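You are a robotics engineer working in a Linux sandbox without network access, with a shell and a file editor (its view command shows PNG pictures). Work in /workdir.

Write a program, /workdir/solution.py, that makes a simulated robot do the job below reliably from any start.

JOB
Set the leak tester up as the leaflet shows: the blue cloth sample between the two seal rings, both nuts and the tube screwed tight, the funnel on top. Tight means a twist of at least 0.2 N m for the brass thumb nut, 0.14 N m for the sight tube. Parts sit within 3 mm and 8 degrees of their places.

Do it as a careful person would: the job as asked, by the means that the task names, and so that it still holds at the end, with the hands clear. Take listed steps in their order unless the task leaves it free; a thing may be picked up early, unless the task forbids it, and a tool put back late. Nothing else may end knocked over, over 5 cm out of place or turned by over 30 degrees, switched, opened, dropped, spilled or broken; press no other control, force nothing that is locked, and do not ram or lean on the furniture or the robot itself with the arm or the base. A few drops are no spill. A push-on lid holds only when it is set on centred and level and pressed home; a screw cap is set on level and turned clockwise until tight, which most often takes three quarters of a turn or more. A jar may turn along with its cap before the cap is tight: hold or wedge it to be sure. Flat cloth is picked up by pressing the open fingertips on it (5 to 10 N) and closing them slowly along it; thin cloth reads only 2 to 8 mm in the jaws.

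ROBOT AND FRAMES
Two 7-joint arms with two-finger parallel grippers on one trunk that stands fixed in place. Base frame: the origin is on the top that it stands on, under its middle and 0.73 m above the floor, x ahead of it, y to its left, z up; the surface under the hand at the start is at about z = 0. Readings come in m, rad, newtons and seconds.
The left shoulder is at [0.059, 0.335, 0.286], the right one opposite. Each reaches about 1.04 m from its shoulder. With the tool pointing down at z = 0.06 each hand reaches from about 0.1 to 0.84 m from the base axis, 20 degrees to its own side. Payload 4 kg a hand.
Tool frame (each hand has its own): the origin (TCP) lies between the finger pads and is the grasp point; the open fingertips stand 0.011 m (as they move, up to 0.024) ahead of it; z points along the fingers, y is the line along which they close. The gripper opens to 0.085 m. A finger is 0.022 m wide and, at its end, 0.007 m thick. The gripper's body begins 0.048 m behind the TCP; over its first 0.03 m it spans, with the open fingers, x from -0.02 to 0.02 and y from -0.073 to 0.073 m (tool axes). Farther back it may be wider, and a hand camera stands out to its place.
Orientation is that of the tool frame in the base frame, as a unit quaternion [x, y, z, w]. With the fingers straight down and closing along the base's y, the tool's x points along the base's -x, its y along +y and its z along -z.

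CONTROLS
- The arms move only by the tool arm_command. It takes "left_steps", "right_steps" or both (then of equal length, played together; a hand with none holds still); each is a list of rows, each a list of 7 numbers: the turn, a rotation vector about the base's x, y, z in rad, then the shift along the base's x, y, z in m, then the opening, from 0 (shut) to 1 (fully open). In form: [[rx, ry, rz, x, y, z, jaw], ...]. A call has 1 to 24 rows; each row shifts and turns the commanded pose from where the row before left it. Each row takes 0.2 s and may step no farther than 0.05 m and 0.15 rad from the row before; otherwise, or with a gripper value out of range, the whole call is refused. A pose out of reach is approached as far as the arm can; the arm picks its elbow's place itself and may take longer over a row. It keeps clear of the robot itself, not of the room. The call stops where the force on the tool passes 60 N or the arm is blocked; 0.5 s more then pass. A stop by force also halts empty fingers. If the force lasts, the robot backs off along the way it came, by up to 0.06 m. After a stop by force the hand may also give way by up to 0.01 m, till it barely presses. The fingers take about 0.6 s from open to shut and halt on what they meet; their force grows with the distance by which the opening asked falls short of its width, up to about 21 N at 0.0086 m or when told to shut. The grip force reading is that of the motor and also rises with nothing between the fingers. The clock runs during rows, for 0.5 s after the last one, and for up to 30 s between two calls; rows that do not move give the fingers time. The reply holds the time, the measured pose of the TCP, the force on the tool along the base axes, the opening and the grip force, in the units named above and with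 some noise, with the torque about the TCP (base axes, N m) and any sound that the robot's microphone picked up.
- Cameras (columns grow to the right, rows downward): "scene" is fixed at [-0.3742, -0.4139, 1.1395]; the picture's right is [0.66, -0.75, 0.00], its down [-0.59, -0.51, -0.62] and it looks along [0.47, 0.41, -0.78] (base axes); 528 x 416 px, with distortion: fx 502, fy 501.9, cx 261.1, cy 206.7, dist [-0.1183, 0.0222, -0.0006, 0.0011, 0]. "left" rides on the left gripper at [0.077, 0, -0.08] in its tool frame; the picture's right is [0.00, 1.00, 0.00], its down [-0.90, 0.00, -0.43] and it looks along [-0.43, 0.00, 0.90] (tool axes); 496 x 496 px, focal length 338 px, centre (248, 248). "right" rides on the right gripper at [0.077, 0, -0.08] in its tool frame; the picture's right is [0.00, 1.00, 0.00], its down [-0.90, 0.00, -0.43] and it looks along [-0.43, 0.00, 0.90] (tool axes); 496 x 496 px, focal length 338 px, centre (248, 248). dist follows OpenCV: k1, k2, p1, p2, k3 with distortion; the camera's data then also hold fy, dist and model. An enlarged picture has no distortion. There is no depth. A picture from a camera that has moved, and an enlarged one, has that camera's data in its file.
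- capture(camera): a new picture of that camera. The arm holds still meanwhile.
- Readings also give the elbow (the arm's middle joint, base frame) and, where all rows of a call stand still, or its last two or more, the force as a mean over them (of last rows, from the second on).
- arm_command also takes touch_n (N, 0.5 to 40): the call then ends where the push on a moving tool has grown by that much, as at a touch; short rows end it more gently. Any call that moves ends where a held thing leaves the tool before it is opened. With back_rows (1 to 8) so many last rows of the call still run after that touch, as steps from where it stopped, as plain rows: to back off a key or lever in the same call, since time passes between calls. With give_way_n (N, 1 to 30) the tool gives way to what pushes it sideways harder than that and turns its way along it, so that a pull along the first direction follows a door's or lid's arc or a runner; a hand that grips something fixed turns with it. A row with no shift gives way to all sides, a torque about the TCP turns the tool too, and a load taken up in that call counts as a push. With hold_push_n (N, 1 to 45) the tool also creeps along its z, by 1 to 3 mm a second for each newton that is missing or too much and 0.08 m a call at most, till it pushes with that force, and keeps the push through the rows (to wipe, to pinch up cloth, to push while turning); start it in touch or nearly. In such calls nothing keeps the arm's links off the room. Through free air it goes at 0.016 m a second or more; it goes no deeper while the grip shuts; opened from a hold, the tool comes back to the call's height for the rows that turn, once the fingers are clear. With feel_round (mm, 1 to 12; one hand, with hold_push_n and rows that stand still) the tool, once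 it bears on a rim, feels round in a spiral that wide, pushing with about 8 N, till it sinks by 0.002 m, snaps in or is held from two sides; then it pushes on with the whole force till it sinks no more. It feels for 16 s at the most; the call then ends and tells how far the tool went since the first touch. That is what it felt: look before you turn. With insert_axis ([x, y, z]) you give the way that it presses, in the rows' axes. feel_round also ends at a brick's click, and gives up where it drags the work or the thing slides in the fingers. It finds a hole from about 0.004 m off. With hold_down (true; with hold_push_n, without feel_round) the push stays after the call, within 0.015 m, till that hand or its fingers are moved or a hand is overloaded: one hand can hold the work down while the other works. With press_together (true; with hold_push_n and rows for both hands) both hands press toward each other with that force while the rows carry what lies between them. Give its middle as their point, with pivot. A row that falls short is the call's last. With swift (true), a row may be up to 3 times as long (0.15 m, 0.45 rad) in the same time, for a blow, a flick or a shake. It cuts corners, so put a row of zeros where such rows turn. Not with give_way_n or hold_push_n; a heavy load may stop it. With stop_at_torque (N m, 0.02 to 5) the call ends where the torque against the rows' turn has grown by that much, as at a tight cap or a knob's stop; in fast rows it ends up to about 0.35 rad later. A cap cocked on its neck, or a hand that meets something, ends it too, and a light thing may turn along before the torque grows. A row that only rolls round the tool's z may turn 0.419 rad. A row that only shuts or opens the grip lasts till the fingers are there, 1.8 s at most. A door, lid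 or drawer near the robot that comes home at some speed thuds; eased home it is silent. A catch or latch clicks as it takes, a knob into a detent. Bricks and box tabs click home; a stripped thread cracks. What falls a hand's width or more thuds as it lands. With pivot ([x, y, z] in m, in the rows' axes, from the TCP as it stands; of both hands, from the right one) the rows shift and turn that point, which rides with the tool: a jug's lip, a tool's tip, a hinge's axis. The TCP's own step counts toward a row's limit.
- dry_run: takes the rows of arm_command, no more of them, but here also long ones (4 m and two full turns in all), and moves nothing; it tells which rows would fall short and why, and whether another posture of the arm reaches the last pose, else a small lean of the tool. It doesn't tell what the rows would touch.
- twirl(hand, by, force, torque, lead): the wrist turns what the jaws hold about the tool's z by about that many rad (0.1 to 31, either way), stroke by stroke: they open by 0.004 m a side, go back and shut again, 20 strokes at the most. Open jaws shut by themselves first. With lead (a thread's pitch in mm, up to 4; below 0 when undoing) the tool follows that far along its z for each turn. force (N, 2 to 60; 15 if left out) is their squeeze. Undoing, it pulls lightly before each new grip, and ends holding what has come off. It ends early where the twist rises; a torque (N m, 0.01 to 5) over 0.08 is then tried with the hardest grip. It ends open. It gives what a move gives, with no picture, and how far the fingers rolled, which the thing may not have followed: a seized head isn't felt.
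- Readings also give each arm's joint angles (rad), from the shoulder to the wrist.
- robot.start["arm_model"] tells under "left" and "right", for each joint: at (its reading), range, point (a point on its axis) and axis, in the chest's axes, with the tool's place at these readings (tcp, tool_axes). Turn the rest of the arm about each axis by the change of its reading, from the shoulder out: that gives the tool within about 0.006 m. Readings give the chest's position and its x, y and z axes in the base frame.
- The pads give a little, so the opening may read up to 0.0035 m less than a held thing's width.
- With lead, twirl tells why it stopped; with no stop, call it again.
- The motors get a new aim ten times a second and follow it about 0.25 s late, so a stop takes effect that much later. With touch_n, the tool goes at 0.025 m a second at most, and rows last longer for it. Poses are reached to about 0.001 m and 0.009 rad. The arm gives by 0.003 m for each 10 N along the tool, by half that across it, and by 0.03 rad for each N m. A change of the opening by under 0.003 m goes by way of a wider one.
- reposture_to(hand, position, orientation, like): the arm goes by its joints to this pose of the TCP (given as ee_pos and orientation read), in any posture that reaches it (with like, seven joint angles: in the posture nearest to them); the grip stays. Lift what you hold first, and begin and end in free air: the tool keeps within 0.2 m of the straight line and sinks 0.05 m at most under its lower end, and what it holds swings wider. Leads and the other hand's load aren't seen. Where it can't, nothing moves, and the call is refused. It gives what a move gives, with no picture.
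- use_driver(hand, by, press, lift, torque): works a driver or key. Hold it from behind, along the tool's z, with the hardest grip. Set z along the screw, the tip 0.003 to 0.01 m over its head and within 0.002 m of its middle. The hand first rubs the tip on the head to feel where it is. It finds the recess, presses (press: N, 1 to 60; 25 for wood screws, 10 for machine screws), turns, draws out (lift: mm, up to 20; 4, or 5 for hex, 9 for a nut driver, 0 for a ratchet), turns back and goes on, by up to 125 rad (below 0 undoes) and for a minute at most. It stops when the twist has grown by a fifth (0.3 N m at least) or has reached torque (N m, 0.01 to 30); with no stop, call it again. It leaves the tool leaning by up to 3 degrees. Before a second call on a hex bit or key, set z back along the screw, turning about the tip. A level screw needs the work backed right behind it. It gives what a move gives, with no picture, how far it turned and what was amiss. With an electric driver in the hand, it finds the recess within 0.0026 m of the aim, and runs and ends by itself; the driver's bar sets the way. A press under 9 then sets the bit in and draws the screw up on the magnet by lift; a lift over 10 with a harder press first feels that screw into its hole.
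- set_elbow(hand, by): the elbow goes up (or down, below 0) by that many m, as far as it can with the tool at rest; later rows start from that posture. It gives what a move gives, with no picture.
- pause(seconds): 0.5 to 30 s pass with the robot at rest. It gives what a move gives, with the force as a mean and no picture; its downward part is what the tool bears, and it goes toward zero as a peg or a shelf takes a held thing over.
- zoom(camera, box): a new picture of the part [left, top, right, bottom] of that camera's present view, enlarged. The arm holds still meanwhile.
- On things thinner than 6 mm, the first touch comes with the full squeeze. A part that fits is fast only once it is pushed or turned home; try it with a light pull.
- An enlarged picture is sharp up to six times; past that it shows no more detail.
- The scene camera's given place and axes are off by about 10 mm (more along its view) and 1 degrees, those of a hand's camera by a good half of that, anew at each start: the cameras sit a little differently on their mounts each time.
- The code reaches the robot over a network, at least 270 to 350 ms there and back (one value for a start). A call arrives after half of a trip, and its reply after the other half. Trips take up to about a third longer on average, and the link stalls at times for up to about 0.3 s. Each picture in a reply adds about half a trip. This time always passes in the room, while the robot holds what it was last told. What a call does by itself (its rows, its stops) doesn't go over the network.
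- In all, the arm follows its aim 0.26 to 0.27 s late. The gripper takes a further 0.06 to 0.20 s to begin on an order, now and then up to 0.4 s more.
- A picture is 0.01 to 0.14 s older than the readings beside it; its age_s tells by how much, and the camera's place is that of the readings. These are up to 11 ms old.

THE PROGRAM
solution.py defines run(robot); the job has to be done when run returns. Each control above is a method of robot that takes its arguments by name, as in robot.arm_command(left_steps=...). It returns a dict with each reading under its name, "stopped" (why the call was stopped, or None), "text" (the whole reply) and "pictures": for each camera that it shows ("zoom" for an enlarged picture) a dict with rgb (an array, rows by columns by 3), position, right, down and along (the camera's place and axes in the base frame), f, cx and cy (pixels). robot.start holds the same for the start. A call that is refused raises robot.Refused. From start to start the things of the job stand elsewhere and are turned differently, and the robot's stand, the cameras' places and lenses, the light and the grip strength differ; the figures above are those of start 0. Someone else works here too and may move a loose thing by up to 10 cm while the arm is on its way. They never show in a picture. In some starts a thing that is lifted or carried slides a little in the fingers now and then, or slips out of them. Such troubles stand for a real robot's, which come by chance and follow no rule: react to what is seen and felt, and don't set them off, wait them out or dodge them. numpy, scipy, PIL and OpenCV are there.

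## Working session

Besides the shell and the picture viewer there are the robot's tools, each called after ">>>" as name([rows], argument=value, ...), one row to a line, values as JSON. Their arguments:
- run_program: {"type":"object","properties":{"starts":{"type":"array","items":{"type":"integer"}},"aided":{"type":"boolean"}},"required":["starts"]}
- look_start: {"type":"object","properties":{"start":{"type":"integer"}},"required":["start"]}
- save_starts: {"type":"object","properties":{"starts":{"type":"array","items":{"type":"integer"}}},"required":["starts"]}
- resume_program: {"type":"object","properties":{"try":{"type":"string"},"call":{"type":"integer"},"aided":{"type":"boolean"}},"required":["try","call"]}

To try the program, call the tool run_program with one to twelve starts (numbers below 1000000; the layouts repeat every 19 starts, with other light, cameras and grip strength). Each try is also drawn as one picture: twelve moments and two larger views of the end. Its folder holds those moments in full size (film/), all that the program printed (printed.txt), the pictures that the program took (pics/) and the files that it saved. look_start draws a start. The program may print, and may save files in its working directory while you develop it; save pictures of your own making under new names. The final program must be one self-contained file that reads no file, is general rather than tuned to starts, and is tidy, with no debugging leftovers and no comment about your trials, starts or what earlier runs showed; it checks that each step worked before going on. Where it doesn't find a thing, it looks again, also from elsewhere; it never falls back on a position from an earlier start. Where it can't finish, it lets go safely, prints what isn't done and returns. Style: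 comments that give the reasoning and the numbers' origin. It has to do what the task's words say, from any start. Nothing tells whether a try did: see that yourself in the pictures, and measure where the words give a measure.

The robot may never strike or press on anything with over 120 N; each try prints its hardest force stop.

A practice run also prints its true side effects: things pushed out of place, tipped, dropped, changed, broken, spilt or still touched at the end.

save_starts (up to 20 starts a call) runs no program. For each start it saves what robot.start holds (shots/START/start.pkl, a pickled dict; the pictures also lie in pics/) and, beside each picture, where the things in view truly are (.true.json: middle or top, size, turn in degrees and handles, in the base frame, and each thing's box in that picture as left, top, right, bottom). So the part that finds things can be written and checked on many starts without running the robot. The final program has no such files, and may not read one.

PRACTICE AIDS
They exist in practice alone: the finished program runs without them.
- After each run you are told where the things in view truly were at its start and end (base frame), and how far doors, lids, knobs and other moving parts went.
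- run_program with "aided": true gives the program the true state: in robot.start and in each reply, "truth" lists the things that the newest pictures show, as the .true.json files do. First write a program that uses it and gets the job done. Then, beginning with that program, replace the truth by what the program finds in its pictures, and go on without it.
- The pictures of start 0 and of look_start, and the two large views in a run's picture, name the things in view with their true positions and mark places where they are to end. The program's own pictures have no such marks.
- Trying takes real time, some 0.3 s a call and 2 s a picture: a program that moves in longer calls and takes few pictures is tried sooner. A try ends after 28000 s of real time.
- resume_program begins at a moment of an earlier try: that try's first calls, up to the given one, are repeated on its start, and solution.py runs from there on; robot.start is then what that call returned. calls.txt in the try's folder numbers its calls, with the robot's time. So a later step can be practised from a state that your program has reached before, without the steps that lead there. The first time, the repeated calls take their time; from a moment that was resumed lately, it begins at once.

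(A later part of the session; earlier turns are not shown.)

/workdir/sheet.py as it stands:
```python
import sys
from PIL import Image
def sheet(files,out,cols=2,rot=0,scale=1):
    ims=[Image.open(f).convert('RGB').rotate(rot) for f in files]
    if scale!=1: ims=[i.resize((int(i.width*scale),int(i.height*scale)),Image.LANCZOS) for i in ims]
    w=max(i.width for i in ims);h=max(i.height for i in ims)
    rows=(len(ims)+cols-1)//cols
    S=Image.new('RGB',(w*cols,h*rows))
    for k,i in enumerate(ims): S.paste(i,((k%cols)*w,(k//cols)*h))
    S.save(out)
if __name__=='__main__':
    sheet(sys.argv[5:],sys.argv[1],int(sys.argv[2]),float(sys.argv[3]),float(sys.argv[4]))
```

```bash
cd /workdir; ls dev; cat mk.sh final.sh build.py; cat dev/m_rec.py; echo ------; cat dev/m_drop.py; echo -----; cat dev/off.py dev/l136.py dev/d2.py
```

```text
b136.pkl
c1.py
c2.py
cal1.py
cal2.py
d1.py
d2.py
d3.py
d4.py
d5.py
d6.py
devlog.py
dims.py
e1.py
e2.py
e3.py
e4.py
e5.py
ed.py
f0.py
f1.py
f2.py
f3.py
f4.py
f5.py
k1.py
k2.py
k3.py
k4.py
k5.py
k6.py
l136.py
lib0.py
m_drop.py
m_rec.py
m_t2.py
m_t3.py
m_tq.py
main.py
off.py
p1.py
p2.py
p3.py
pl.py
pose_11.0.pkl
pose_11.1.pkl
pose_11.10.pkl
pose_11.11.pkl
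pose_11.2.pkl
pose_11.3.pkl
pose_11.4.pkl
pose_11.5.pkl
pose_11.6.pkl
pose_11.7.pkl
pose_11.8.pkl
pose_11.9.pkl
pose_12.0.pkl
pose_12.1.pkl
pose_12.2.pkl
pose_12.3.pkl
pose_12.4.pkl
pose_12.5.pkl
pose_12.6.pkl
pose_12.7.pkl
pose_12.8.pkl
pose_12.9.pkl
pose_16.0.pkl
pose_16.1.pkl
pose_16.10.pkl
pose_16.2.pkl
pose_16.3.pkl
pose_16.4.pkl
pose_16.5.pkl
pose_16.6.pkl
pose_16.7.pkl
pose_16.8.pkl
pose_16.9.pkl
pose_17.0.pkl
pose_17.1.pkl
pose_17.2.pkl
pose_17.3.pkl
pose_17.4.pkl
pose_17.5.pkl
pose_17.6.pkl
pose_17.7.pkl
pose_2.0.pkl
pose_2.1.pkl
pose_2.10.pkl
pose_2.2.pkl
pose_2.3.pkl
pose_2.4.pkl
pose_2.5.pkl
pose_2.6.pkl
pose_2.7.pkl
pose_2.9.pkl
pose_58.0.pkl
pose_58.1.pkl
pose_58.2.pkl
pose_58.3.pkl
pose_58.4.pkl
pose_58.5.pkl
pose_58.6.pkl
pose_58.7.pkl
pose_58.8.pkl
q1.py
q2.py
q3.py
q4.py
q5.py
r1.py
s1.py
sv.py
t1.py
t2.py
t3.py
t4.py
t5.py
t6.py
t7.py
v1.py
v2.py
v3.py
#!/bin/bash
cd /workdir; python3 build.py src/a_geom.py src/b_parts.py src/c_vision.py src/d_find.py src/e_arm.py src/f_plan.py src/g_job.py dev/devlog.py ${@:-dev/main.py}
#!/bin/bash
cd /workdir; python3 build.py --final src/0_head.py src/a_geom.py src/b_parts.py src/c_vision.py src/d_find.py src/e_arm.py src/f_plan.py src/g_job.py src/h_main.py
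import sys,re
files=sys.argv[1:]
final='--final' in files
files=[f for f in files if f!='--final']
txt=''.join(open(f).read() for f in files)
if final: txt=''.join(l for l in txt.splitlines(True) if not l.rstrip().endswith('# DEV'))
open('solution.py','w').write(txt)
compile(txt,'solution.py','exec')

NOTES=[]
def run(robot):
    robot=spy(robot)
    np.set_printoptions(suppress=True,linewidth=200,legacy='1.25')
    job=Job(robot)
    seed=int(abs(robot.start['pictures']['left']['rgb'].astype(int).sum()))%100000
    rng=np.random.default_rng(seed)
    key=round(float(job.arms[0].shoulder[1]),4),round(float(job.arms[0].pose.p[2]),3)
    mode=MODES.get(key,'slip');print('MODE',mode,key);NOTES.append(mode)
    play,attempt=Arm.play,Job.attempt
    S=dict(count=None,seen=set())
    def slipping(arm,rows,**k):
        if job.in_hand and arm.jaw==0 and S['count'] is not None and not k:
            if S['count']<len(rows):
                n=S['count'];S['count']=None
                rows=[r[:6]+[1.0] for r in rows[n:n+3]].__radd__(rows[:n]) if 0 else rows[:n]+[r[:6]+[1.0] for r in rows[n:n+3]]+[[0.]*6+[1.]]*2+[[0.]*6+[0.]]*5
                arm.jaw=1.0;play(arm,rows);arm.jaw=0.0
                dev('\nSLIP',job.part.name,job.carried().p.round(3),'from base %.3f'%length((job.carried().p-job.bench.one('base').pose.p)[:2]))
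                raise Trouble('the fingers are empty')
            S['count']-=len(rows)
        play(arm,rows,**k)
    def flip(step):
        t=[t for t in job.bench.all(step.name) if not t.fitted][0]
        for k in range(2):
            pl=Planner(job.bench,job.arms,t,job.seat(step))
            cost,plan=pl.relay(pl.halfway if k==0 else [pl.over,pl.over*level(0,0,0,math.pi)],NARROW,(0,*OFF_CENTRE.get(step.name,())))
            dev('\nFLIP',step.name,k,cost)
            if not plan: return
            job.part,job.plan=t,plan;t.pose=plan.pose;job.use(plan.arm);TAG[0]='flip';job.pick()
            job.stand_down(Planner(job.bench,job.arms,t,job.seat(step)),plan.rest)
        raise Trouble('flipped')
    def beside_base(step):
        t=[t for t in job.bench.all(step.name) if not t.fitted][0]
        pl=Planner(job.bench,job.arms,t,job.seat(step));cost,plan=pl.best()
        if not plan or plan.rest: return
        job.part,job.plan=t,plan;t.pose=plan.pose;job.use(plan.arm);TAG[0]='flip';job.pick();arm=job.arm
        base=job.bench.one('base').pose
        for side in(1,-1):
          for a in(0,math.pi):
            end=base*level(0,side*.103,0,a);sp=Space(job.bench,t)
            tool=end*job.in_hand.inverse()
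            if arm.strain(tool)<2 and sp.clearance(tool,.064,(t.shape,job.in_hand))>.002 and job.travel(tool.moved(Z*.04)):
                arm.straight(tool.moved(Z*.003),touch_n=5);job.press_down(0,3)
                arm.straight(arm.pose.moved(Z*.002));job.let_go(NARROW);job.rise()
                arm.jaw=.01;p=level(*end.p[:2],.06,0)*Pose(R=tool.R);job.go(p);arm.straight(p.moved(-Z*.06),touch_n=4)
                arm.straight(arm.pose.moved(base.R[:,1]*-side*.02),step=.004,hold_push_n=5);job.rise()
                raise Trouble('shoved')
    def hooked(job,step,afresh):
        if step not in S['seen']:
            S['seen'].add(step)
            if mode=='slip': S['count']=int(rng.integers(3,32)) if rng.random()<.6 else None
            elif step.name in('drip cup','pinned plate','funnel') or step.name=='thumb nut' and step.x<0 or step.name=='socket plate' and mode=='flip': flip(step)
            elif step.name=='socket plate': beside_base(step)
        attempt(job,step,afresh)
    Arm.play,Job.attempt=slipping,hooked
    try: job.run()
    except BaseException: NOTES.append(traceback.format_exc()[-400:]); print(traceback.format_exc())
    print('\n'+' '*2400+'fitted',len(job.fitted),'tight',len(job.tight),'; '.join(NOTES))
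    dump()
MODES={(0.3353, 0.348): 'flip', (0.3354, 0.337): 'shove', (0.3349, 0.384): 'flip'}
------

NOTES=[]
def run(robot):
    robot=spy(robot)
    np.set_printoptions(suppress=True,linewidth=200,legacy='1.25')
    job=Job(robot);DROPS=[]
    seed=int(abs(robot.start['pictures']['left']['rgb'].astype(int).sum()))%100000
    rng=np.random.default_rng(seed)
    follow=Arm.follow
    def logged(arm,poses,*a,**k):
        follow(arm,poses,*a,**k)
        if len(poses)>8: print('\nJ',arm.side,arm.pose.p.round(2),np.round(arm.joints,2),(arm.elbow-arm.shoulder).round(2),end=' ')
        if abs(arm.joints[0])>2.3 and arm.pose.p[2]>.28 and arm.jaw>0:
            like=[0,.3,-.7,1.5,.2,1.4,arm.joints[6]]
            try:
                r=robot.reposture_to(hand=arm.side,position=list(map(float,arm.pose.p)),orientation=list(map(float,Rotation.from_matrix(arm.pose.R).as_quat())),like=like)
                arm.read(r);print('\nREPOSTURE',r['text'],np.round(arm.joints,2));NOTES.append('rep %s'%np.round(arm.joints,1))
            except robot.Refused as e: print('\nREFUSED',e);NOTES.append('refused')
    Arm.follow=logged
    try:
        job.survey()
        n=int(rng.choice([1,3,4]))
        for step in STEPS[:n]:
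            job.part=None;job.persist(step,job.attempt,lambda: step in job.fitted)
        gone=[]
        base=job.bench.one('base').pose
        order=[s for s in STEPS[n:]]
        for step in order:
          for again in range(2 if step.name in('pinned plate','socket plate','funnel') else 1):
            try:
                loose=[t for t in job.bench.all(step.name) if not t.fitted and t not in gone]
                if not loose: continue
                seat=base*level(step.x*MM,0,step.seat*MM)
                cost,job.plan,job.part=min([(*Planner(job.bench,job.arms,t,seat).best(),t) for t in loose],key=lambda p:p[0])
                if not job.plan: continue
                job.part.pose=job.plan.pose;job.use(job.plan.arm);TAG[0]='pick';job.pick();arm=job.arm
                high=(max(step.entry,98)+20)*MM
                if step.name=='funnel': high=rng.uniform(.12,.24)
                d=unit((arm.pose.p-seat.p)*(1,1,0));far=length((arm.pose.p-seat.p)[:2])
                r=rng.uniform(0.0,0.1) if rng.random()<.6 else rng.uniform(0.1,max(far,.11))
                goal=Pose(seat.p*(1,1,0)+d*(r+.03)+Z*(high+.03),arm.pose.R)
                if not job.travel_near([goal.moved(Z*h,Z*a) for h in(0,.02) for a in(0,.5,-.5,1,-1)],.008): print('stay')
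                arm.jaw=1.0
                arm.play([[0,0,0,*map(float,-d*.02),0.0],[0,0,0,*map(float,-d*.02),1.0],[0,0,0,*map(float,-d*.02),1.0]]+arm.still(6))
                job.part.pose,job.in_hand=job.carried(),None
                job.bench.things.remove(job.part)
                job.rise(.03)
                TAG[0]='drop %d'%len(DROPS);k=len(TRUTHS)
                known=[(t.name,t.pose.p,t.pose.R,t.fitted) for t in job.bench.things]
                views=job.close_views(job.part.middle)
                def truth():
                    c=[t for _,ts in TRUTHS[k:] for t in ts if NAMES.get(t['name'],t['name'])==step.name and all(length(o.middle-t['centre'])>.012 for o in job.bench.all(step.name))]
                    return c[-1] if c else None
                if not truth(): views+=job.look_round(LOOKOUTS)
                t=truth()
                if t:
                    views+=[v for tw in(0.0,) for v in job.look_at(np.array(t['centre']),.3,tw,0,.12)]
                    t=truth()
                DROPS.append((step.name,job.part.pose.p,t,known))
                ok=job.recognise(views,[step.name])
                print('\nDROP',step.name,'r %.2f'%r,t and (t['centre'],t['tilt'],t['foot_top_z']),ok)
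                NOTES.append('%s %s %s'%(step.name[:8],t and (round(t['centre'][2]*1e3),t['tilt']),'+' if ok else '-'))
                if not ok and t:
                    job.part.pose=level(*t['centre'])*resting(step.name,np.radians(t['tilt']),-.01);job.bench.things.append(job.part);gone.append(job.part)
                elif ok and not again and 'plate' not in step.name and step.name!='funnel': gone.append(job.bench.all(step.name)[-1])
            except Trouble as e:
                print('TROUBLE',e);NOTES.append(str(e)[:40]);job.recover()
                if job.in_hand: job.let_go(WIDE)
        job.clear_away()
    except BaseException: NOTES.append(traceback.format_exc()[-400:]); print(traceback.format_exc())
    print('\n'+' '*2400+'; '.join(NOTES))
    pickle.dump(DROPS,open('drops.pkl','wb'))
    dump()
-----
# offline helpers: exec the src modules, load logs
import pickle,glob,sys,os,time,json
for f in ['a_geom','b_parts','c_vision','d_find']:
    if os.path.exists(f'/workdir/src/{f}.py'): exec(compile(open(f'/workdir/src/{f}.py').read(),f'src/{f}.py','exec'))
NAMES={'tester base':'base','brass thumb nut':'thumb nut','tester leaflet':'leaflet'}
np.set_printoptions(precision=2,suppress=True,linewidth=170)
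def load(run,own_mount=False):
    LOG,TR=pickle.load(open(f'{run}/log.pkl','rb'))[:2]
    mounts={'left':np.zeros(6),'right':np.zeros(6)};out=[]
    for i,l in enumerate(LOG):
        p=dict(l['picture']);p['rgb']=cv2.imdecode(p['rgb'],1)
        v=View(p,Pose(*l['pose']),l['gap'],l['mount'].copy() if own_mount else mounts[l['side']])
        v.tag=l['tag'];v.side=l['side'];v.i=i;v.tool=Pose(*l['pose']);v.gap=l['gap'];v.logged=l['mount']
        v.truth=[t for k,ts in TR if k==i for t in ts]
        out.append(v)
    things={}
    for k,ts in TR:
        for t in ts: things.setdefault((NAMES.get(t['name'],t['name']),tuple(np.round(t['centre'],2))),t)
    return out,[(k[0],t) for k,t in things.items()]
def tpose(name,t):
    return level(*t['centre'][:2],t['foot_top_z'][0],np.radians(t['yaw']))
def draw(view,bodies,pose,scale=2,img=None,col=(255,0,0),others=(),spacing=5):
    if img is None: img=cv2.resize(view.rgb,None,fx=scale,fy=scale,interpolation=cv2.INTER_CUBIC)
    P,px,n=outline(view,bodies,pose,others,spacing)
    for p in px: cv2.circle(img,tuple(int(round(c)) for c in (p+.5)*scale-.5),1 if scale>1 else 0,col,-1)
    return img
def save(imgs,name,cols=2):
    h=max(i.shape[0] for i in imgs);w=max(i.shape[1] for i in imgs);rows=(len(imgs)+cols-1)//cols
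    S=np.zeros((rows*h,cols*w,3),np.uint8)
    for k,i in enumerate(imgs): S[k//cols*h:k//cols*h+i.shape[0],k%cols*w:k%cols*w+i.shape[1]]=i
    cv2.imwrite(f'/workdir/v/{name}.png',S[...,::-1])

def load_pics(run):
    """views from a try's pics folder; the side of a zoom is that of the nearest shoulder-consistent guess"""
    out=[];mounts={'left':np.zeros(6),'right':np.zeros(6)}
    for f in sorted(glob.glob(f'{run}/pics/*.json')):
        if 'scene' in f: continue
        j=json.load(open(f));j['rgb']=cv2.imread(f[:-4]+'png')[...,::-1].copy()
        cam=Pose(j['position'],Rotation.from_matrix(np.transpose([j['right'],j['down'],j['along']])).as_matrix())
        tool=cam*CAMERA.inverse();v=View(j,tool,.01,np.zeros(6));v.tool=tool;v.name=os.path.basename(f)[:-5];out.append(v)
    return out
exec(open('/workdir/dev/off.py').read())
for f in('e_arm','f_plan','g_job'): exec(compile(open(f'/workdir/src/{f}.py').read(),f,'exec'))
def dev(*a):pass
T,M=pickle.load(open('/workdir/dev/b136.pkl','rb'))
V=load_pics('/workdir/runs/022_start136');side='left'
for v in V:
    n=int(v.name[:3])
    if 'zoom' not in v.name: side=v.name[4:]
    if 50<n<70: side='right'
    v.side=side;v.mount=M[side];v.n=n
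    if side=='right' or n<100: v.hand=fingers_shape(85 if n<100 else 64),v.tool
job=Job.__new__(Job);b=job.bench=Bench([]);job.fitted={}
for n,p,R,f in T:
    t=Thing(n,Pose(p,R));t.fitted=f;b.things.append(t)
N={v.n:v for v in V}
# current find on the drop data
exec(open('/workdir/dev/off.py').read())
exec(open('/workdir/dev/d1.py').read().split('\n',1)[1].split('if __name')[0])
def cases(sel=None):
  for s in (58,2,11,12,16,17):
    if sel and not any(x.split('.')[0]==str(s) for x in sel): continue
    for i,name,p,t,known,vs in drops(f'015_start{s}'):
        if not t or (sel and f'{s}.{i}' not in sel and str(s) not in sel): continue
        b=Bench([])
        for n,pp,R,f in known:
            th=Thing(n,Pose(pp,R));th.fitted=f;b.things.append(th)
        yield f'{s}.{i}',name,t,b,vs[:-1] if vs[-1].f>400 else vs,vs
def chart_of(b,vs): return Chart(vs,[(t.shape,t.pose) for t in b.things if t.name in('leaflet','column')])
def tl(th): return np.degrees(np.arccos(np.clip(th.pose.axis[2],-1,1)))
if __name__=='__main__':
  for key,name,t,b,vs,allv in cases(sys.argv[1:]):
    t0=time.time();n=len(b.things);find(b,chart_of(b,vs),name,1)
    o=f'{key} {name} z{t["centre"][2]*1e3:.0f} t{t["tilt"]} views {len(vs)}:'
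    for th in b.things[n:]: o+=f' err {((th.middle-t["centre"])*1e3).round()} tilt {tl(th):.0f} like {th.dev[0]:.2f} chart {th.dev[1]:.2f}'
    if len(b.things)==n: o+=' NONE '+str([(round(m,2),round(length(th.middle-t['centre'])*1e3)) for m,th in sorted(b.dev,key=lambda e:-e[0])[:2]])
    print(o,'%.0fs'%(time.time()-t0),flush=True)
```

```bash
cd /workdir; cat src/0_head.py src/e_arm.py src/a_geom.py; cat dev/m_dev.py dev/head.py 2>/dev/null
```

```text
"""Sets the leak tester up as its leaflet shows.

The leaflet's order is: drip cup, two spacer posts, pinned plate, seal ring, sample hoop (the blue cloth),
seal ring, socket plate, two thumb nuts, sight tube, funnel. The base stays where it stands.

1. Survey. The hand cameras look all round. Each thing is found by matching the edges of a simple model of
   it, and the base, seen from several sides, serves to calibrate both cameras.
2. Each step. A planner picks the arm and the grip. The part is measured again from close by, taken, and
   measured in the fingers; the tester is measured; the part goes down by touch, and both the height at
   which it is borne and a picture must show that it is home. Nuts and tube are turned till the twist rises.
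3. Mishaps. A part that has been moved or has slipped is sought again and taken as it lies, if need be by
   standing it up on a free spot first.

Lengths are in m unless MM or a comment says otherwise, angles in rad, poses in the base frame.
"""


# ---------------------------------------------------------------- the arms

FULL_GAP = 0.085
EMPTY = 0.008       # no part is as thin as this between the pads
MOST_TWIST = 2.55   # the last joint stops at 3.05, and the elbow swings out before it gets there
DOWN = np.diag([1.0, -1.0, -1.0])       # tool axes: fingers down, camera toward +x


class Trouble(Exception):
    """A step did not go as planned."""


def tool_axes(camera_side, lean=0.0):
    """Fingers down with the camera toward that bearing; lean tips the fingers that way too."""
    return turn(Z * camera_side) @ turn(Y * -lean) @ DOWN


class Arm:
    def __init__(self, robot, side):
        self.robot, self.side = robot, side
        start, model = robot.start, robot.start['arm_model'][side]
        joints = Pose(start['chest position'], np.transpose(start['chest axes']))([*model['point'], model['tcp']])
        self.shoulder = joints[1]
        self.upper_arm, self.forearm, self.hand = (length(joints[i + 2] - joints[i]) for i in (1, 3, 5))
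        self.swivel_sense = np.sign(model['axis'][0][2])
        self.roll_sense = np.sign(np.dot(model['axis'][6], model['tool_axes'][2]))
        # The wrist's distance from the shoulder, with the elbow 0.1 rad short of its limit or bent by 0.35 rad.
        self.nearest, self.farthest = (length(self.upper_arm * X + self.forearm * heading(bend))
                                       for bend in (model['range'][3][1] - 0.1, 0.35))
        self.outward = np.sign(self.shoulder[1])
        self.mount = np.zeros(6)
        self.jaw = 1.0
        self.parked = False
        self.failures = []
        self.read(start)

    def read(self, reply):
        def reading(name):
            return reply[f'{self.side}_{name}']

        self.pose = Pose(reading('ee_pos'), Rotation.from_quat(reading('orientation')).as_matrix())
        self.gap, self.joints = reading('finger_gap'), reading('joint angles')
        self.force, self.stopped = np.array(reading('contact_force')), reply['stopped']
        self.text = reply['text']  # DEV

    # -- kinematics, for the posture with the elbow up

    def wrist(self, pose):
        return pose.p - self.hand * pose.axis - self.shoulder

    def twist(self, pose):
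        """About the last joint's angle: 0 with the camera facing away from the shoulder."""
        return wrap(bearing(self.wrist(pose)) - bearing(swing(pose.axis, -Z) @ pose.R[:, 0]))

    def strain(self, pose):
        """How awkward a pose is: about 0 to 1, infinite where the joints won't allow it."""
        wrist = self.wrist(pose)
        span, twist = length(wrist), abs(self.twist(pose))
        if not self.nearest < span < self.farthest or twist > MOST_TWIST:
            return math.inf
        out = wrist / span
        along = (self.upper_arm ** 2 - self.forearm ** 2 + span ** 2) / (2 * span)
        elbow = out * along + unit(Z - out * out[2]) * math.sqrt(self.upper_arm ** 2 - along ** 2)
        forearm, side = unit(wrist - elbow), unit(np.cross(Z, wrist))
        if math.acos(min(1, forearm @ pose.axis)) > 1.9:    # the wrist bends by 2.04 at most
            return math.inf
        flips = np.cross(forearm, pose.axis) @ side < 0.15      # it would pass through straight
        margin = min(span - self.nearest, self.farthest - span)
        return (twist / MOST_TWIST) ** 4 + 0.1 * twist + abs(pose.axis @ side) + max(0, 0.5 - margin / 0.05) + flips

    def misgivings(self, pose):
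        """Counts against poses like those at which something went wrong, so that the next try differs."""
        return sum(0.8 for bad in self.failures
                   if length((bad.p - pose.p)[:2]) < 0.02 and length(turn_of(bad.R @ pose.R.T)) < 0.4)

    def posed(self, azimuth, radius, height, twist=0.0, pointing=-Z):
        """The pose with the wrist at that azimuth and radius from the shoulder and the TCP at that height."""
        p = self.shoulder + heading(azimuth) * radius + self.hand * pointing
        return Pose((p[0], p[1], height), swing(-Z, pointing) @ tool_axes(azimuth - twist))

    def route(self, start, goal, height, pull_in):
        """Poses from start to goal: up to height, round the shoulder as the joints would go, and down.

        The wrist stays within its reach, and the hand never turns through its last joint's stop.
        """
        def coordinates(pose):
            wrist = self.wrist(pose)
            azimuth = wrap(bearing(wrist))
            return np.r_[azimuth, length(wrist[:2]), pose.p[2], self.twist(pose), turn(Z * -azimuth) @ pose.axis]

        def pose_at(c):
            pointing = turn(Z * c[0]) @ unit(c[4:])
            rise = c[2] - self.hand * pointing[2] - self.shoulder[2]
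            least, most = (math.sqrt(max(span ** 2 - rise ** 2, 0.01)) for span in (self.nearest, self.farthest))
            return self.posed(c[0], min(max(c[1], least), most), c[2], c[3], pointing)

        a, b = coordinates(start), coordinates(goal)
        if start is self.pose:
            a[3] += 2 * math.pi * round((self.joints[6] * self.roll_sense - a[3]) / (2 * math.pi))
        high_a, high_b = a.copy(), b.copy()
        high_a[2], high_b[2] = max(a[2], height), max(b[2], height)
        middle = (high_a + high_b) / 2
        middle[1] -= pull_in
        poses = [start]
        for c, d in itertools.pairwise((a, high_a, middle, high_b, b)):
            one, other = pose_at(c), pose_at(d)
            # 0.15 m and 0.6 rad a second: gentle enough for a part that is held by its rim.
            n = math.ceil(max(length(other.p - one.p) / 0.03, abs(d[0] - c[0]) * c[1] / 0.03,
                              (abs(d[0] - c[0] - d[3] + c[3]) + length(d[4:] - c[4:])) / 0.12) - 1e-6)
            poses += [pose_at(c + (d - c) * (i + 1) / n) for i in range(n)]
            if n and d is not middle:
                poses.append(poses[-1])     # the arm lags by a row: let it finish a leg before the next
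        return poses + [goal]

    def rows(self, poses, jaw=None):
        jaw = self.jaw if jaw is None else jaw
        return [[*map(float, turn_of(b.R @ a.R.T)), *map(float, b.p - a.p), jaw] for a, b in itertools.pairwise(poses)]

    def can_follow(self, poses):
        """Asks the robot, which also knows its own body and the other arm."""
        some = [poses[i] for i in np.unique(np.linspace(0, len(poses) - 1, 25).round().astype(int))]
        try:
            text = self.robot.dry_run(**{f'{self.side}_steps': self.rows(some)})['text']
            if 'every row is in reach' not in text: dev('DRY', self.side, text[:200])  # DEV
            return 'every row is in reach' in text
        except self.robot.Refused:
            return False

    # -- moves

    def play(self, rows, **options):
        for i in range(0, len(rows), 24):
            self.read(self.robot.arm_command(**{f'{self.side}_steps': rows[i:i + 24]}, **options))
            if self.stopped: dev('STOP', self.stopped[:100])  # DEV
            if self.jaw == 0 and (self.gap < EMPTY or 'left the tool' in (self.stopped or '')):
                raise Trouble('the fingers are empty')
            if self.stopped:
                break

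    def still(self, count):
        return [[0.0] * 6 + [self.jaw]] * count

    def follow(self, poses, rest=2, **options):
        """Goes through the poses in steps just under a row's limits, then rests for so many rows."""
        fine = [poses[0]]
        for pose in poses[1:]:
            last = fine[-1]
            shift, rotation = pose.p - last.p, turn_of(pose.R @ last.R.T)
            n = max(1, math.ceil(length(shift) / 0.045), math.ceil(length(rotation) / 0.14))
            fine += [last.moved(shift * (i + 1) / n, rotation * (i + 1) / n) for i in range(n)]
        self.play(self.rows(fine) + self.still(rest), **options)

    def straight(self, goal, step=0.02, rest=1, **options):
        shift, rotation = goal.p - self.pose.p, turn_of(goal.R @ self.pose.R.T)
        n = max(1, math.ceil(length(shift) / step))
        self.follow([self.pose.moved(shift * i / n, rotation * i / n) for i in range(n + 1)], rest, **options)

    def settle(self, goal, across, up, tries=8):
        """Each move ends up to a millimetre off, but the readings tell by how much: correct till it is close."""
        force = self.force
        for _ in range(tries):
            shift, rotation = goal.p - self.pose.p, turn_of(goal.R @ self.pose.R.T)
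            if length(rotation) < 0.007:    # the arm turns no truer than that
                rotation *= 0
                if length(shift[:2]) < across and abs(shift[2]) < up:
                    return
            self.follow([self.pose, self.pose.moved(0.8 * shift, 0.8 * rotation)], rest=1)
            if length(self.force - force) > 6:      # it bears on something
                return

    def wound_up(self, by):
        """With the upper arm upright, the first and third joints wind up against each other till one is at
        its stop. After a far lean the wrist may stay bent backward."""
        return abs(self.joints[2]) > by or self.joints[5] < 0

    def unwind(self):
        """Sets the joints back to their usual posture and leaves the tool where it is."""
        like = [bearing(self.wrist(self.pose)) * self.swivel_sense, 0.3, 0.0, self.joints[3], 0.0, abs(self.joints[5]),
                self.twist(self.pose) * self.roll_sense]
        try:
            before = np.round(self.joints, 1)  # DEV
            self.read(self.robot.reposture_to(hand=self.side, position=self.pose.p.tolist(), like=[*map(float, like)],
                                              orientation=Rotation.from_matrix(self.pose.R).as_quat().tolist()))
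            dev('unwind', before, np.round(self.joints, 1), self.stopped or '')  # DEV
        except self.robot.Refused:
            dev('unwind refused')  # DEV
            pass    # it can go on as it is, and is tried again at the next pose

    def open_to(self, gap):
        self.jaw = min(1.0, max(0.0, gap / FULL_GAP))
        self.play(self.still(2))

    # -- pictures

    def look(self, point=None, half_width=None):
        """A picture of the whole view, or enlarged about a point."""
        if point is None:
            picture = self.robot.capture(camera=self.side)['pictures'][self.side]
        else:
            whole = self.robot.start['pictures'][self.side]
            size = whole['rgb'].shape[0]
            c = (self.pose * CAMERA * Pose(self.mount[:3], turn(self.mount[3:]))).local(point)
            half = min(max(whole['f'] * half_width / c[2], size / 12), size / 2)     # sharp up to six times
            u, v = np.clip(c[:2] / c[2] * whole['f'] + (whole['cx'], whole['cy']), half, size - half)
            box = [int(round(edge)) for edge in (u - half, v - half, u + half, v + half)]
            picture = self.robot.zoom(camera=self.side, box=box)['pictures']['zoom']
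        return self.view(picture)

    def view(self, picture):
        view = View(picture, self.pose, self.gap, self.mount)
        LOG.append(dict(picture=picture, side=self.side, pose=(self.pose.p, self.pose.R), gap=self.gap, mount=self.mount.copy(), tag=TAG[0]))  # DEV
        return view
import collections
import functools
import itertools
import math
import re
import typing

import cv2
import numpy as np
from scipy.spatial import cKDTree
from scipy.spatial.transform import Rotation

MM = 0.001
X, Y, Z = np.eye(3)


# ---------------------------------------------------------------- geometry

def turn(vector):
    return Rotation.from_rotvec(vector).as_matrix()


def turn_of(R):
    return Rotation.from_matrix(R).as_rotvec()


def length(v):
    return float(np.linalg.norm(v))


def unit(v):
    return v / np.maximum(np.linalg.norm(v, axis=-1, keepdims=True), 1e-12)


def wrap(angle):
    return (angle + math.pi) % (2 * math.pi) - math.pi


def heading(angle):
    return np.array([math.cos(angle), math.sin(angle), 0.0])


def bearing(v):
    return math.atan2(v[1], v[0])


def swing(a, b):
    """The smallest rotation that takes the direction a to b."""
    axis = np.cross(a, b)
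    return turn(unit(axis if length(axis) > 1e-9 else X) * math.atan2(length(axis), a @ b))


class Pose:
    """A frame: origin p, axes in the columns of R."""

    def __init__(self, p=(0, 0, 0), R=np.eye(3)):
        self.p, self.R = np.array(p, float), np.array(R, float)

    def __mul__(self, other):
        return Pose(self.p + self.R @ other.p, self.R @ other.R)

    def __call__(self, points):
        return np.asarray(points) @ self.R.T + self.p

    def local(self, points):
        return (np.asarray(points) - self.p) @ self.R

    def inverse(self):
        return Pose(-self.R.T @ self.p, self.R.T)

    def moved(self, shift, rotation=(0, 0, 0)):
        return Pose(self.p + shift, turn(rotation) @ self.R)

    @property
    def axis(self):
        return self.R[:, 2]

    @property
    def yaw(self):
        return bearing(self.R[:, 0])


def level(x, y, z=0.0, yaw=0.0):
    return Pose((x, y, z), turn(Z * yaw))


class Shape:
    """A solid, given in mm: rounds and bores (x, y, z0, z1, r0, r1) and boxes (x0, x1, y0, y1, z0, z1).

    Above the height clear_from it is transparent. Its colour is taken within the box patch, else all over.
    """

    def __init__(self, rounds=(), bores=(), boxes=(), clear_from=1000, patch=None):
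        self.rounds, self.bores, self.boxes = (np.reshape(a, (-1, 6)) * MM for a in (rounds, bores, boxes))
        self.clear_from = clear_from * MM
        spans = [(x - max(r), x + max(r), y - max(r), y + max(r), z0, z1) for x, y, z0, z1, *r in self.rounds]
        spans = np.array(spans + list(self.boxes))
        self.low, self.high = spans[:, ::2].min(0), spans[:, 1::2].max(0)
        self.middle, self.size = (self.low + self.high) / 2, length(self.high - self.low)
        self.patch = np.reshape(patch, (3, 2)).T * MM if patch else (self.low, self.high)

    def holds(self, P):
        """Which points lie inside, by 0.1 mm or more so that grazing rays pass."""
        x, y, z = np.moveaxis(P, -1, 0)

        def in_round(cx, cy, z0, z1, r0, r1, more):
            r = r0 + (r1 - r0) * (z - z0) / (z1 - z0) + more
            return (z > z0 - more) & (z < z1 + more) & ((x - cx) ** 2 + (y - cy) ** 2 < r * r)

        inside = np.zeros(x.shape, bool)
        for part in self.rounds:
            inside |= in_round(*part, -0.1 * MM)
        for box in self.boxes:
            inside |= ((P > box[::2] + 0.1 * MM) & (P < box[1::2] - 0.1 * MM)).all(-1)
        for part in self.bores:
            inside &= ~in_round(*part, 0.1 * MM)
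        return inside

    def hides(self, P, eye):
        """Which points this solid hides from the eye (all in its own frame)."""
        ray = unit(eye - P) + 1e-12
        a, b = (self.low - P) / ray, (self.high - P) / ray
        near = np.maximum(np.minimum(a, b).max(1), 0.5 * MM)
        far = np.minimum(np.maximum(a, b).min(1), np.linalg.norm(eye - P, axis=1))
        hidden = far > near
        steps = near[hidden, None] + (far - near)[hidden, None] * np.linspace(0, 1, 40) ** 1.5
        along = P[hidden, None] + ray[hidden, None] * steps[..., None]
        hidden[hidden] = (self.holds(along) & (along[..., 2] < self.clear_from)).any(1)
        return hidden

    def edges(self, eye, step):
        """Points along the edges and silhouettes that the eye sees, and their directions."""
        pieces = []

        def line(a, b):
            a, b = np.array(a), np.array(b)
            n = round(length(b - a) / step)
            pieces.append(np.c_[a + np.outer((np.arange(n) + 0.5) / max(n, 1), b - a), np.tile(unit(b - a), (n, 1))])

        rims = {(x, y, z, r) for x, y, z0, z1, r0, r1 in [*self.rounds, *self.bores] for z, r in ((z0, r0), (z1, r1))}
        for x, y, z, r in sorted(rims):
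            a = np.linspace(0, 2 * np.pi, max(8, int(2 * np.pi * r / step)), endpoint=False)
            pieces.append(np.c_[x + r * np.cos(a), y + r * np.sin(a), z + 0 * a, -np.sin(a), np.cos(a), 0 * a])
        for x, y, z0, z1, r0, r1 in self.rounds:
            d = eye - (x, y, z0)
            grazing = (r0 + (r1 - r0) / (z1 - z0) * d[2]) / max(length(d[:2]), 1e-9)
            for side in (-1, 1) if abs(grazing) < 1 else ():
                out = heading(bearing(d) + side * math.acos(grazing))
                line(out * r0 + (x, y, z0), out * r1 + (x, y, z1))
        for x0, x1, y0, y1, z0, z1 in self.boxes:
            corners = [(x0, y0), (x1, y0), (x1, y1), (x0, y1)]
            for i, z in itertools.product(range(4), {z0, z1}):
                line((*corners[i], z), (*corners[i - 1], z))
        found = np.vstack(pieces)
        found = found[~self.hides(found[:, :3], eye)]
        return found[:, :3], found[:, 3:]

    def skin(self):
        """Points some 5 mm apart on the surface, for clearances."""
        def spread(a, b):
            return np.linspace(a, b, 1 + math.ceil((b - a) / (5 * MM)))

        points = []
        for x, y, z0, z1, r0, r1 in self.rounds:
            for z in spread(z0, z1):
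                r = np.interp(z, (z0, z1), (r0, r1))
                points += [heading(a / r) * r + (x, y, z) for a in spread(0, 2 * np.pi * r)]
        for x0, x1, y0, y1, z0, z1 in self.boxes:
            points += itertools.product(spread(x0, x1), spread(y0, y1), {z0, z1})
        return np.array(points)

    def filling(self):
        """Some 300 points spread through the solid."""
        points = np.random.default_rng(0).uniform(*self.patch, (5000, 3))
        return points[self.holds(points)][:300]

    def distance(self, P):
        """From the boxes to the nearest of the points; below 0 where one lies inside."""
        out = np.maximum(self.boxes[:, ::2] - P[:, None], P[:, None] - self.boxes[:, 1::2])
        return (np.linalg.norm(np.maximum(out, 0), axis=2) + np.minimum(out.max(2), 0)).min(initial=1.0)

    def corners(self):
        return np.array([c for b in self.boxes for c in itertools.product(b[:2], b[2:4], b[4:])])

    def crate(self):
        """The box round it."""
        return Shape(boxes=[np.c_[self.low, self.high].ravel() / MM])
```

```bash
cd /workdir; cat dev/q4.py; echo; cat dev/q5.py; cat runs/022_start136/printed.txt; ls runs/022_start136/pics | grep png | tail -110 | tr '\n' ' '; ls -t v | head
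```

```text
exec(open('/workdir/dev/l136.py').read())
import copy
def unexplained(view,bodies,w=1.2):
    _,px,_=outline(view,[(s,p) for s,p in bodies],Pose(),spacing=2)
    mask=np.ones(view.size[::-1],np.float32);mask[tuple(px.round().astype(int).T[::-1])]=0
    r=int(round(w*MM/view.pixel(view.ground(view.centre,.03))))+1
    return cv2.erode(mask,cv2.getStructuringElement(cv2.MORPH_ELLIPSE,(2*r+1,2*r+1)))
def blanked(view,bodies):
    v=copy.copy(view);v.field=view.field*unexplained(view,bodies)[...,None];return v
TINT_RANGE=.8,.25,.4
if __name__=='__main__':
  B=[(t.shape,t.pose) for t in b.things if t.name not in('leaflet','column')]
  for views in([N[469],N[472]],[N[k] for k in(469,475,480,484,489,497)]):
    ch=job.chart(views);t0=time.time();ch.masks=[m*unexplained(v,B) for m,v in zip(ch.masks,views)];print(time.time()-t0)
    for tilt in(0,50,70,90):
        pk=ranked([p for fl in np.arange(0,.1,.011) for p in ch.peaks('seal ring',resting('seal ring',np.radians(tilt),fl),5)])
        print(len(views),tilt,[(round(m,2),(t.middle*1e3).round().tolist(),round(t.overlap(b.things),2)) for m,t in pk[:4]])
        print('   true:',[(i,round(m,2),(t.middle*1e3).round().tolist(),coloured(t,showing(b,t,views))) for i,(m,t) in enumerate(pk) if length(t.middle-(.291,.112,.037))<.015][:2])
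  t=Thing('seal ring',level(.288,.108)*resting('seal ring',math.pi/2,.02))
  W=[blanked(N[k],B) for k in(475,480,484)];E=[blanked(N[k],B) for k in(476,481,485)]
  for w in(W,E):
    t0=time.time();m,r=identify(b,t,w,E);print(m,r.middle*1e3,r.pose.axis,time.time()-t0)
  save([np.repeat((np.linalg.norm(v.field,axis=2)*255).astype(np.uint8)[...,None],3,2) for v in W+E],'q4',3)

exec(open('/workdir/dev/l136.py').read())
class R: start=pickle.load(open('/workdir/shots/3/start.pkl','rb'))
arms=[Arm(R,'left'),Arm(R,'right')];b.stake_out()
base=b.one('base').pose
def T(x,y,yaw,tilt,floor=.015): return Thing('seal ring',base*level(x*MM,y*MM,0,np.radians(yaw))*resting('seal ring',np.radians(tilt),floor))
for args in[(-10,38,90,90),(-10,38,-90,90),(10,-38,90,90),(-23,36,60,90),(-23,40,120,90),(35,45,0,90),(85,20,0,90),(85,20,90,90),(0,45,90,70),(0,45,90,50),(-30,42,0,0),(35,-40,0,0),(-35,35,0,0),(0,48,0,0),(0,70,90,25,0),(0,80,0,0,0),(0,60,90,90,0),(80,35,0,0)]:
    t=T(*args);b.things.append(t);t0=time.time()
    c,p=Planner(b,arms,t,job.seat(STEPS[6])).best()
    print(args,'ov %.2f'%t.overlap(b.others(t)),'%.1f'%c,p and (p.arm.side,'lean %.1f'%turn_of(p.grip.R@DOWN)[1],'tilt %.1f'%tilt_of(p.pose*p.grip),p.play,p.rest and p.rest.axis.round(1)),'%.0fs'%(time.time()-t0),flush=True)
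    b.things.remove(t)
pinned plate: the pinned plate is not where it was
pinned plate: the pinned plate stops 5 mm above its place
seal ring: the fingers are empty
Stopped: the seal ring is nowhere to be seen
Not done: fit the seal ring, fit the socket plate, fit the thumb nut, fit the thumb nut, fit the sight tube, fit the funnel, tighten the thumb nut, tighten the thumb nut, tighten the sight tube
167_zoom.png 170_zoom.png 173_zoom.png 191_zoom.png 207_zoom.png 214_zoom.png 217_zoom.png 234_zoom.png 246_zoom.png 250_zoom.png 255_right.png 258_right.png 263_right.png 264_zoom.png 267_right.png 268_zoom.png 271_right.png 272_zoom.png 276_zoom.png 279_zoom.png 292_zoom.png 301_zoom.png 305_zoom.png 315_zoom.png 318_zoom.png 335_zoom.png 344_zoom.png 347_zoom.png 364_zoom.png 367_zoom.png 379_zoom.png 387_zoom.png 390_zoom.png 402_zoom.png 412_zoom.png 415_zoom.png 418_zoom.png 434_zoom.png 447_zoom.png 450_zoom.png 453_zoom.png 469_left.png 472_left.png 475_left.png 476_zoom.png 480_left.png 481_zoom.png 484_left.png 485_zoom.png 489_left.png 490_zoom.png 493_left.png 494_zoom.png 497_left.png 498_zoom.png 504_right.png 507_right.png 512_left.png 515_left.png 518_left.png 521_left.png 525_left.png 533_right.png 536_right.png 540_right.png 546_left.png 547_zoom.png 550_left.png 551_zoom.png 554_left.png 555_zoom.png 558_left.png 559_zoom.png 562_left.png 563_zoom.png 566_left.png 567_zoom.png 571_left.png 572_zoom.png 576_left.png 577_zoom.png 580_left.png 581_zoom.png 585_left.png 586_zoom.png 589_left.png 590_zoom.png 593_left.png 594_zoom.png 601_right.png 605_right.png 612_left.png 616_left.png 619_left.png 622_left.png 626_left.png 635_right.png 639_right.png 643_right.png 644_zoom.png 648_right.png 649_zoom.png 652_right.png 653_zoom.png 657_right.png 658_zoom.png 661_right.png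 662_zoom.png 665_right.png 666_zoom.png end023.png
q4.png
q3.png
q2.png
s136c.png
s136b.png
s136a.png
k6.png
b.png
a.png
```

```bash
cd /workdir; P=runs/022_start136/pics; python3 sheet.py v/s136d.png 4 0 0.8 $P/469_left.png $P/472_left.png $P/475_left.png $P/476_zoom.png $P/480_left.png $P/481_zoom.png $P/484_left.png $P/485_zoom.png $P/489_left.png $P/490_zoom.png $P/497_left.png $P/498_zoom.png
```

```text
(no output)
```

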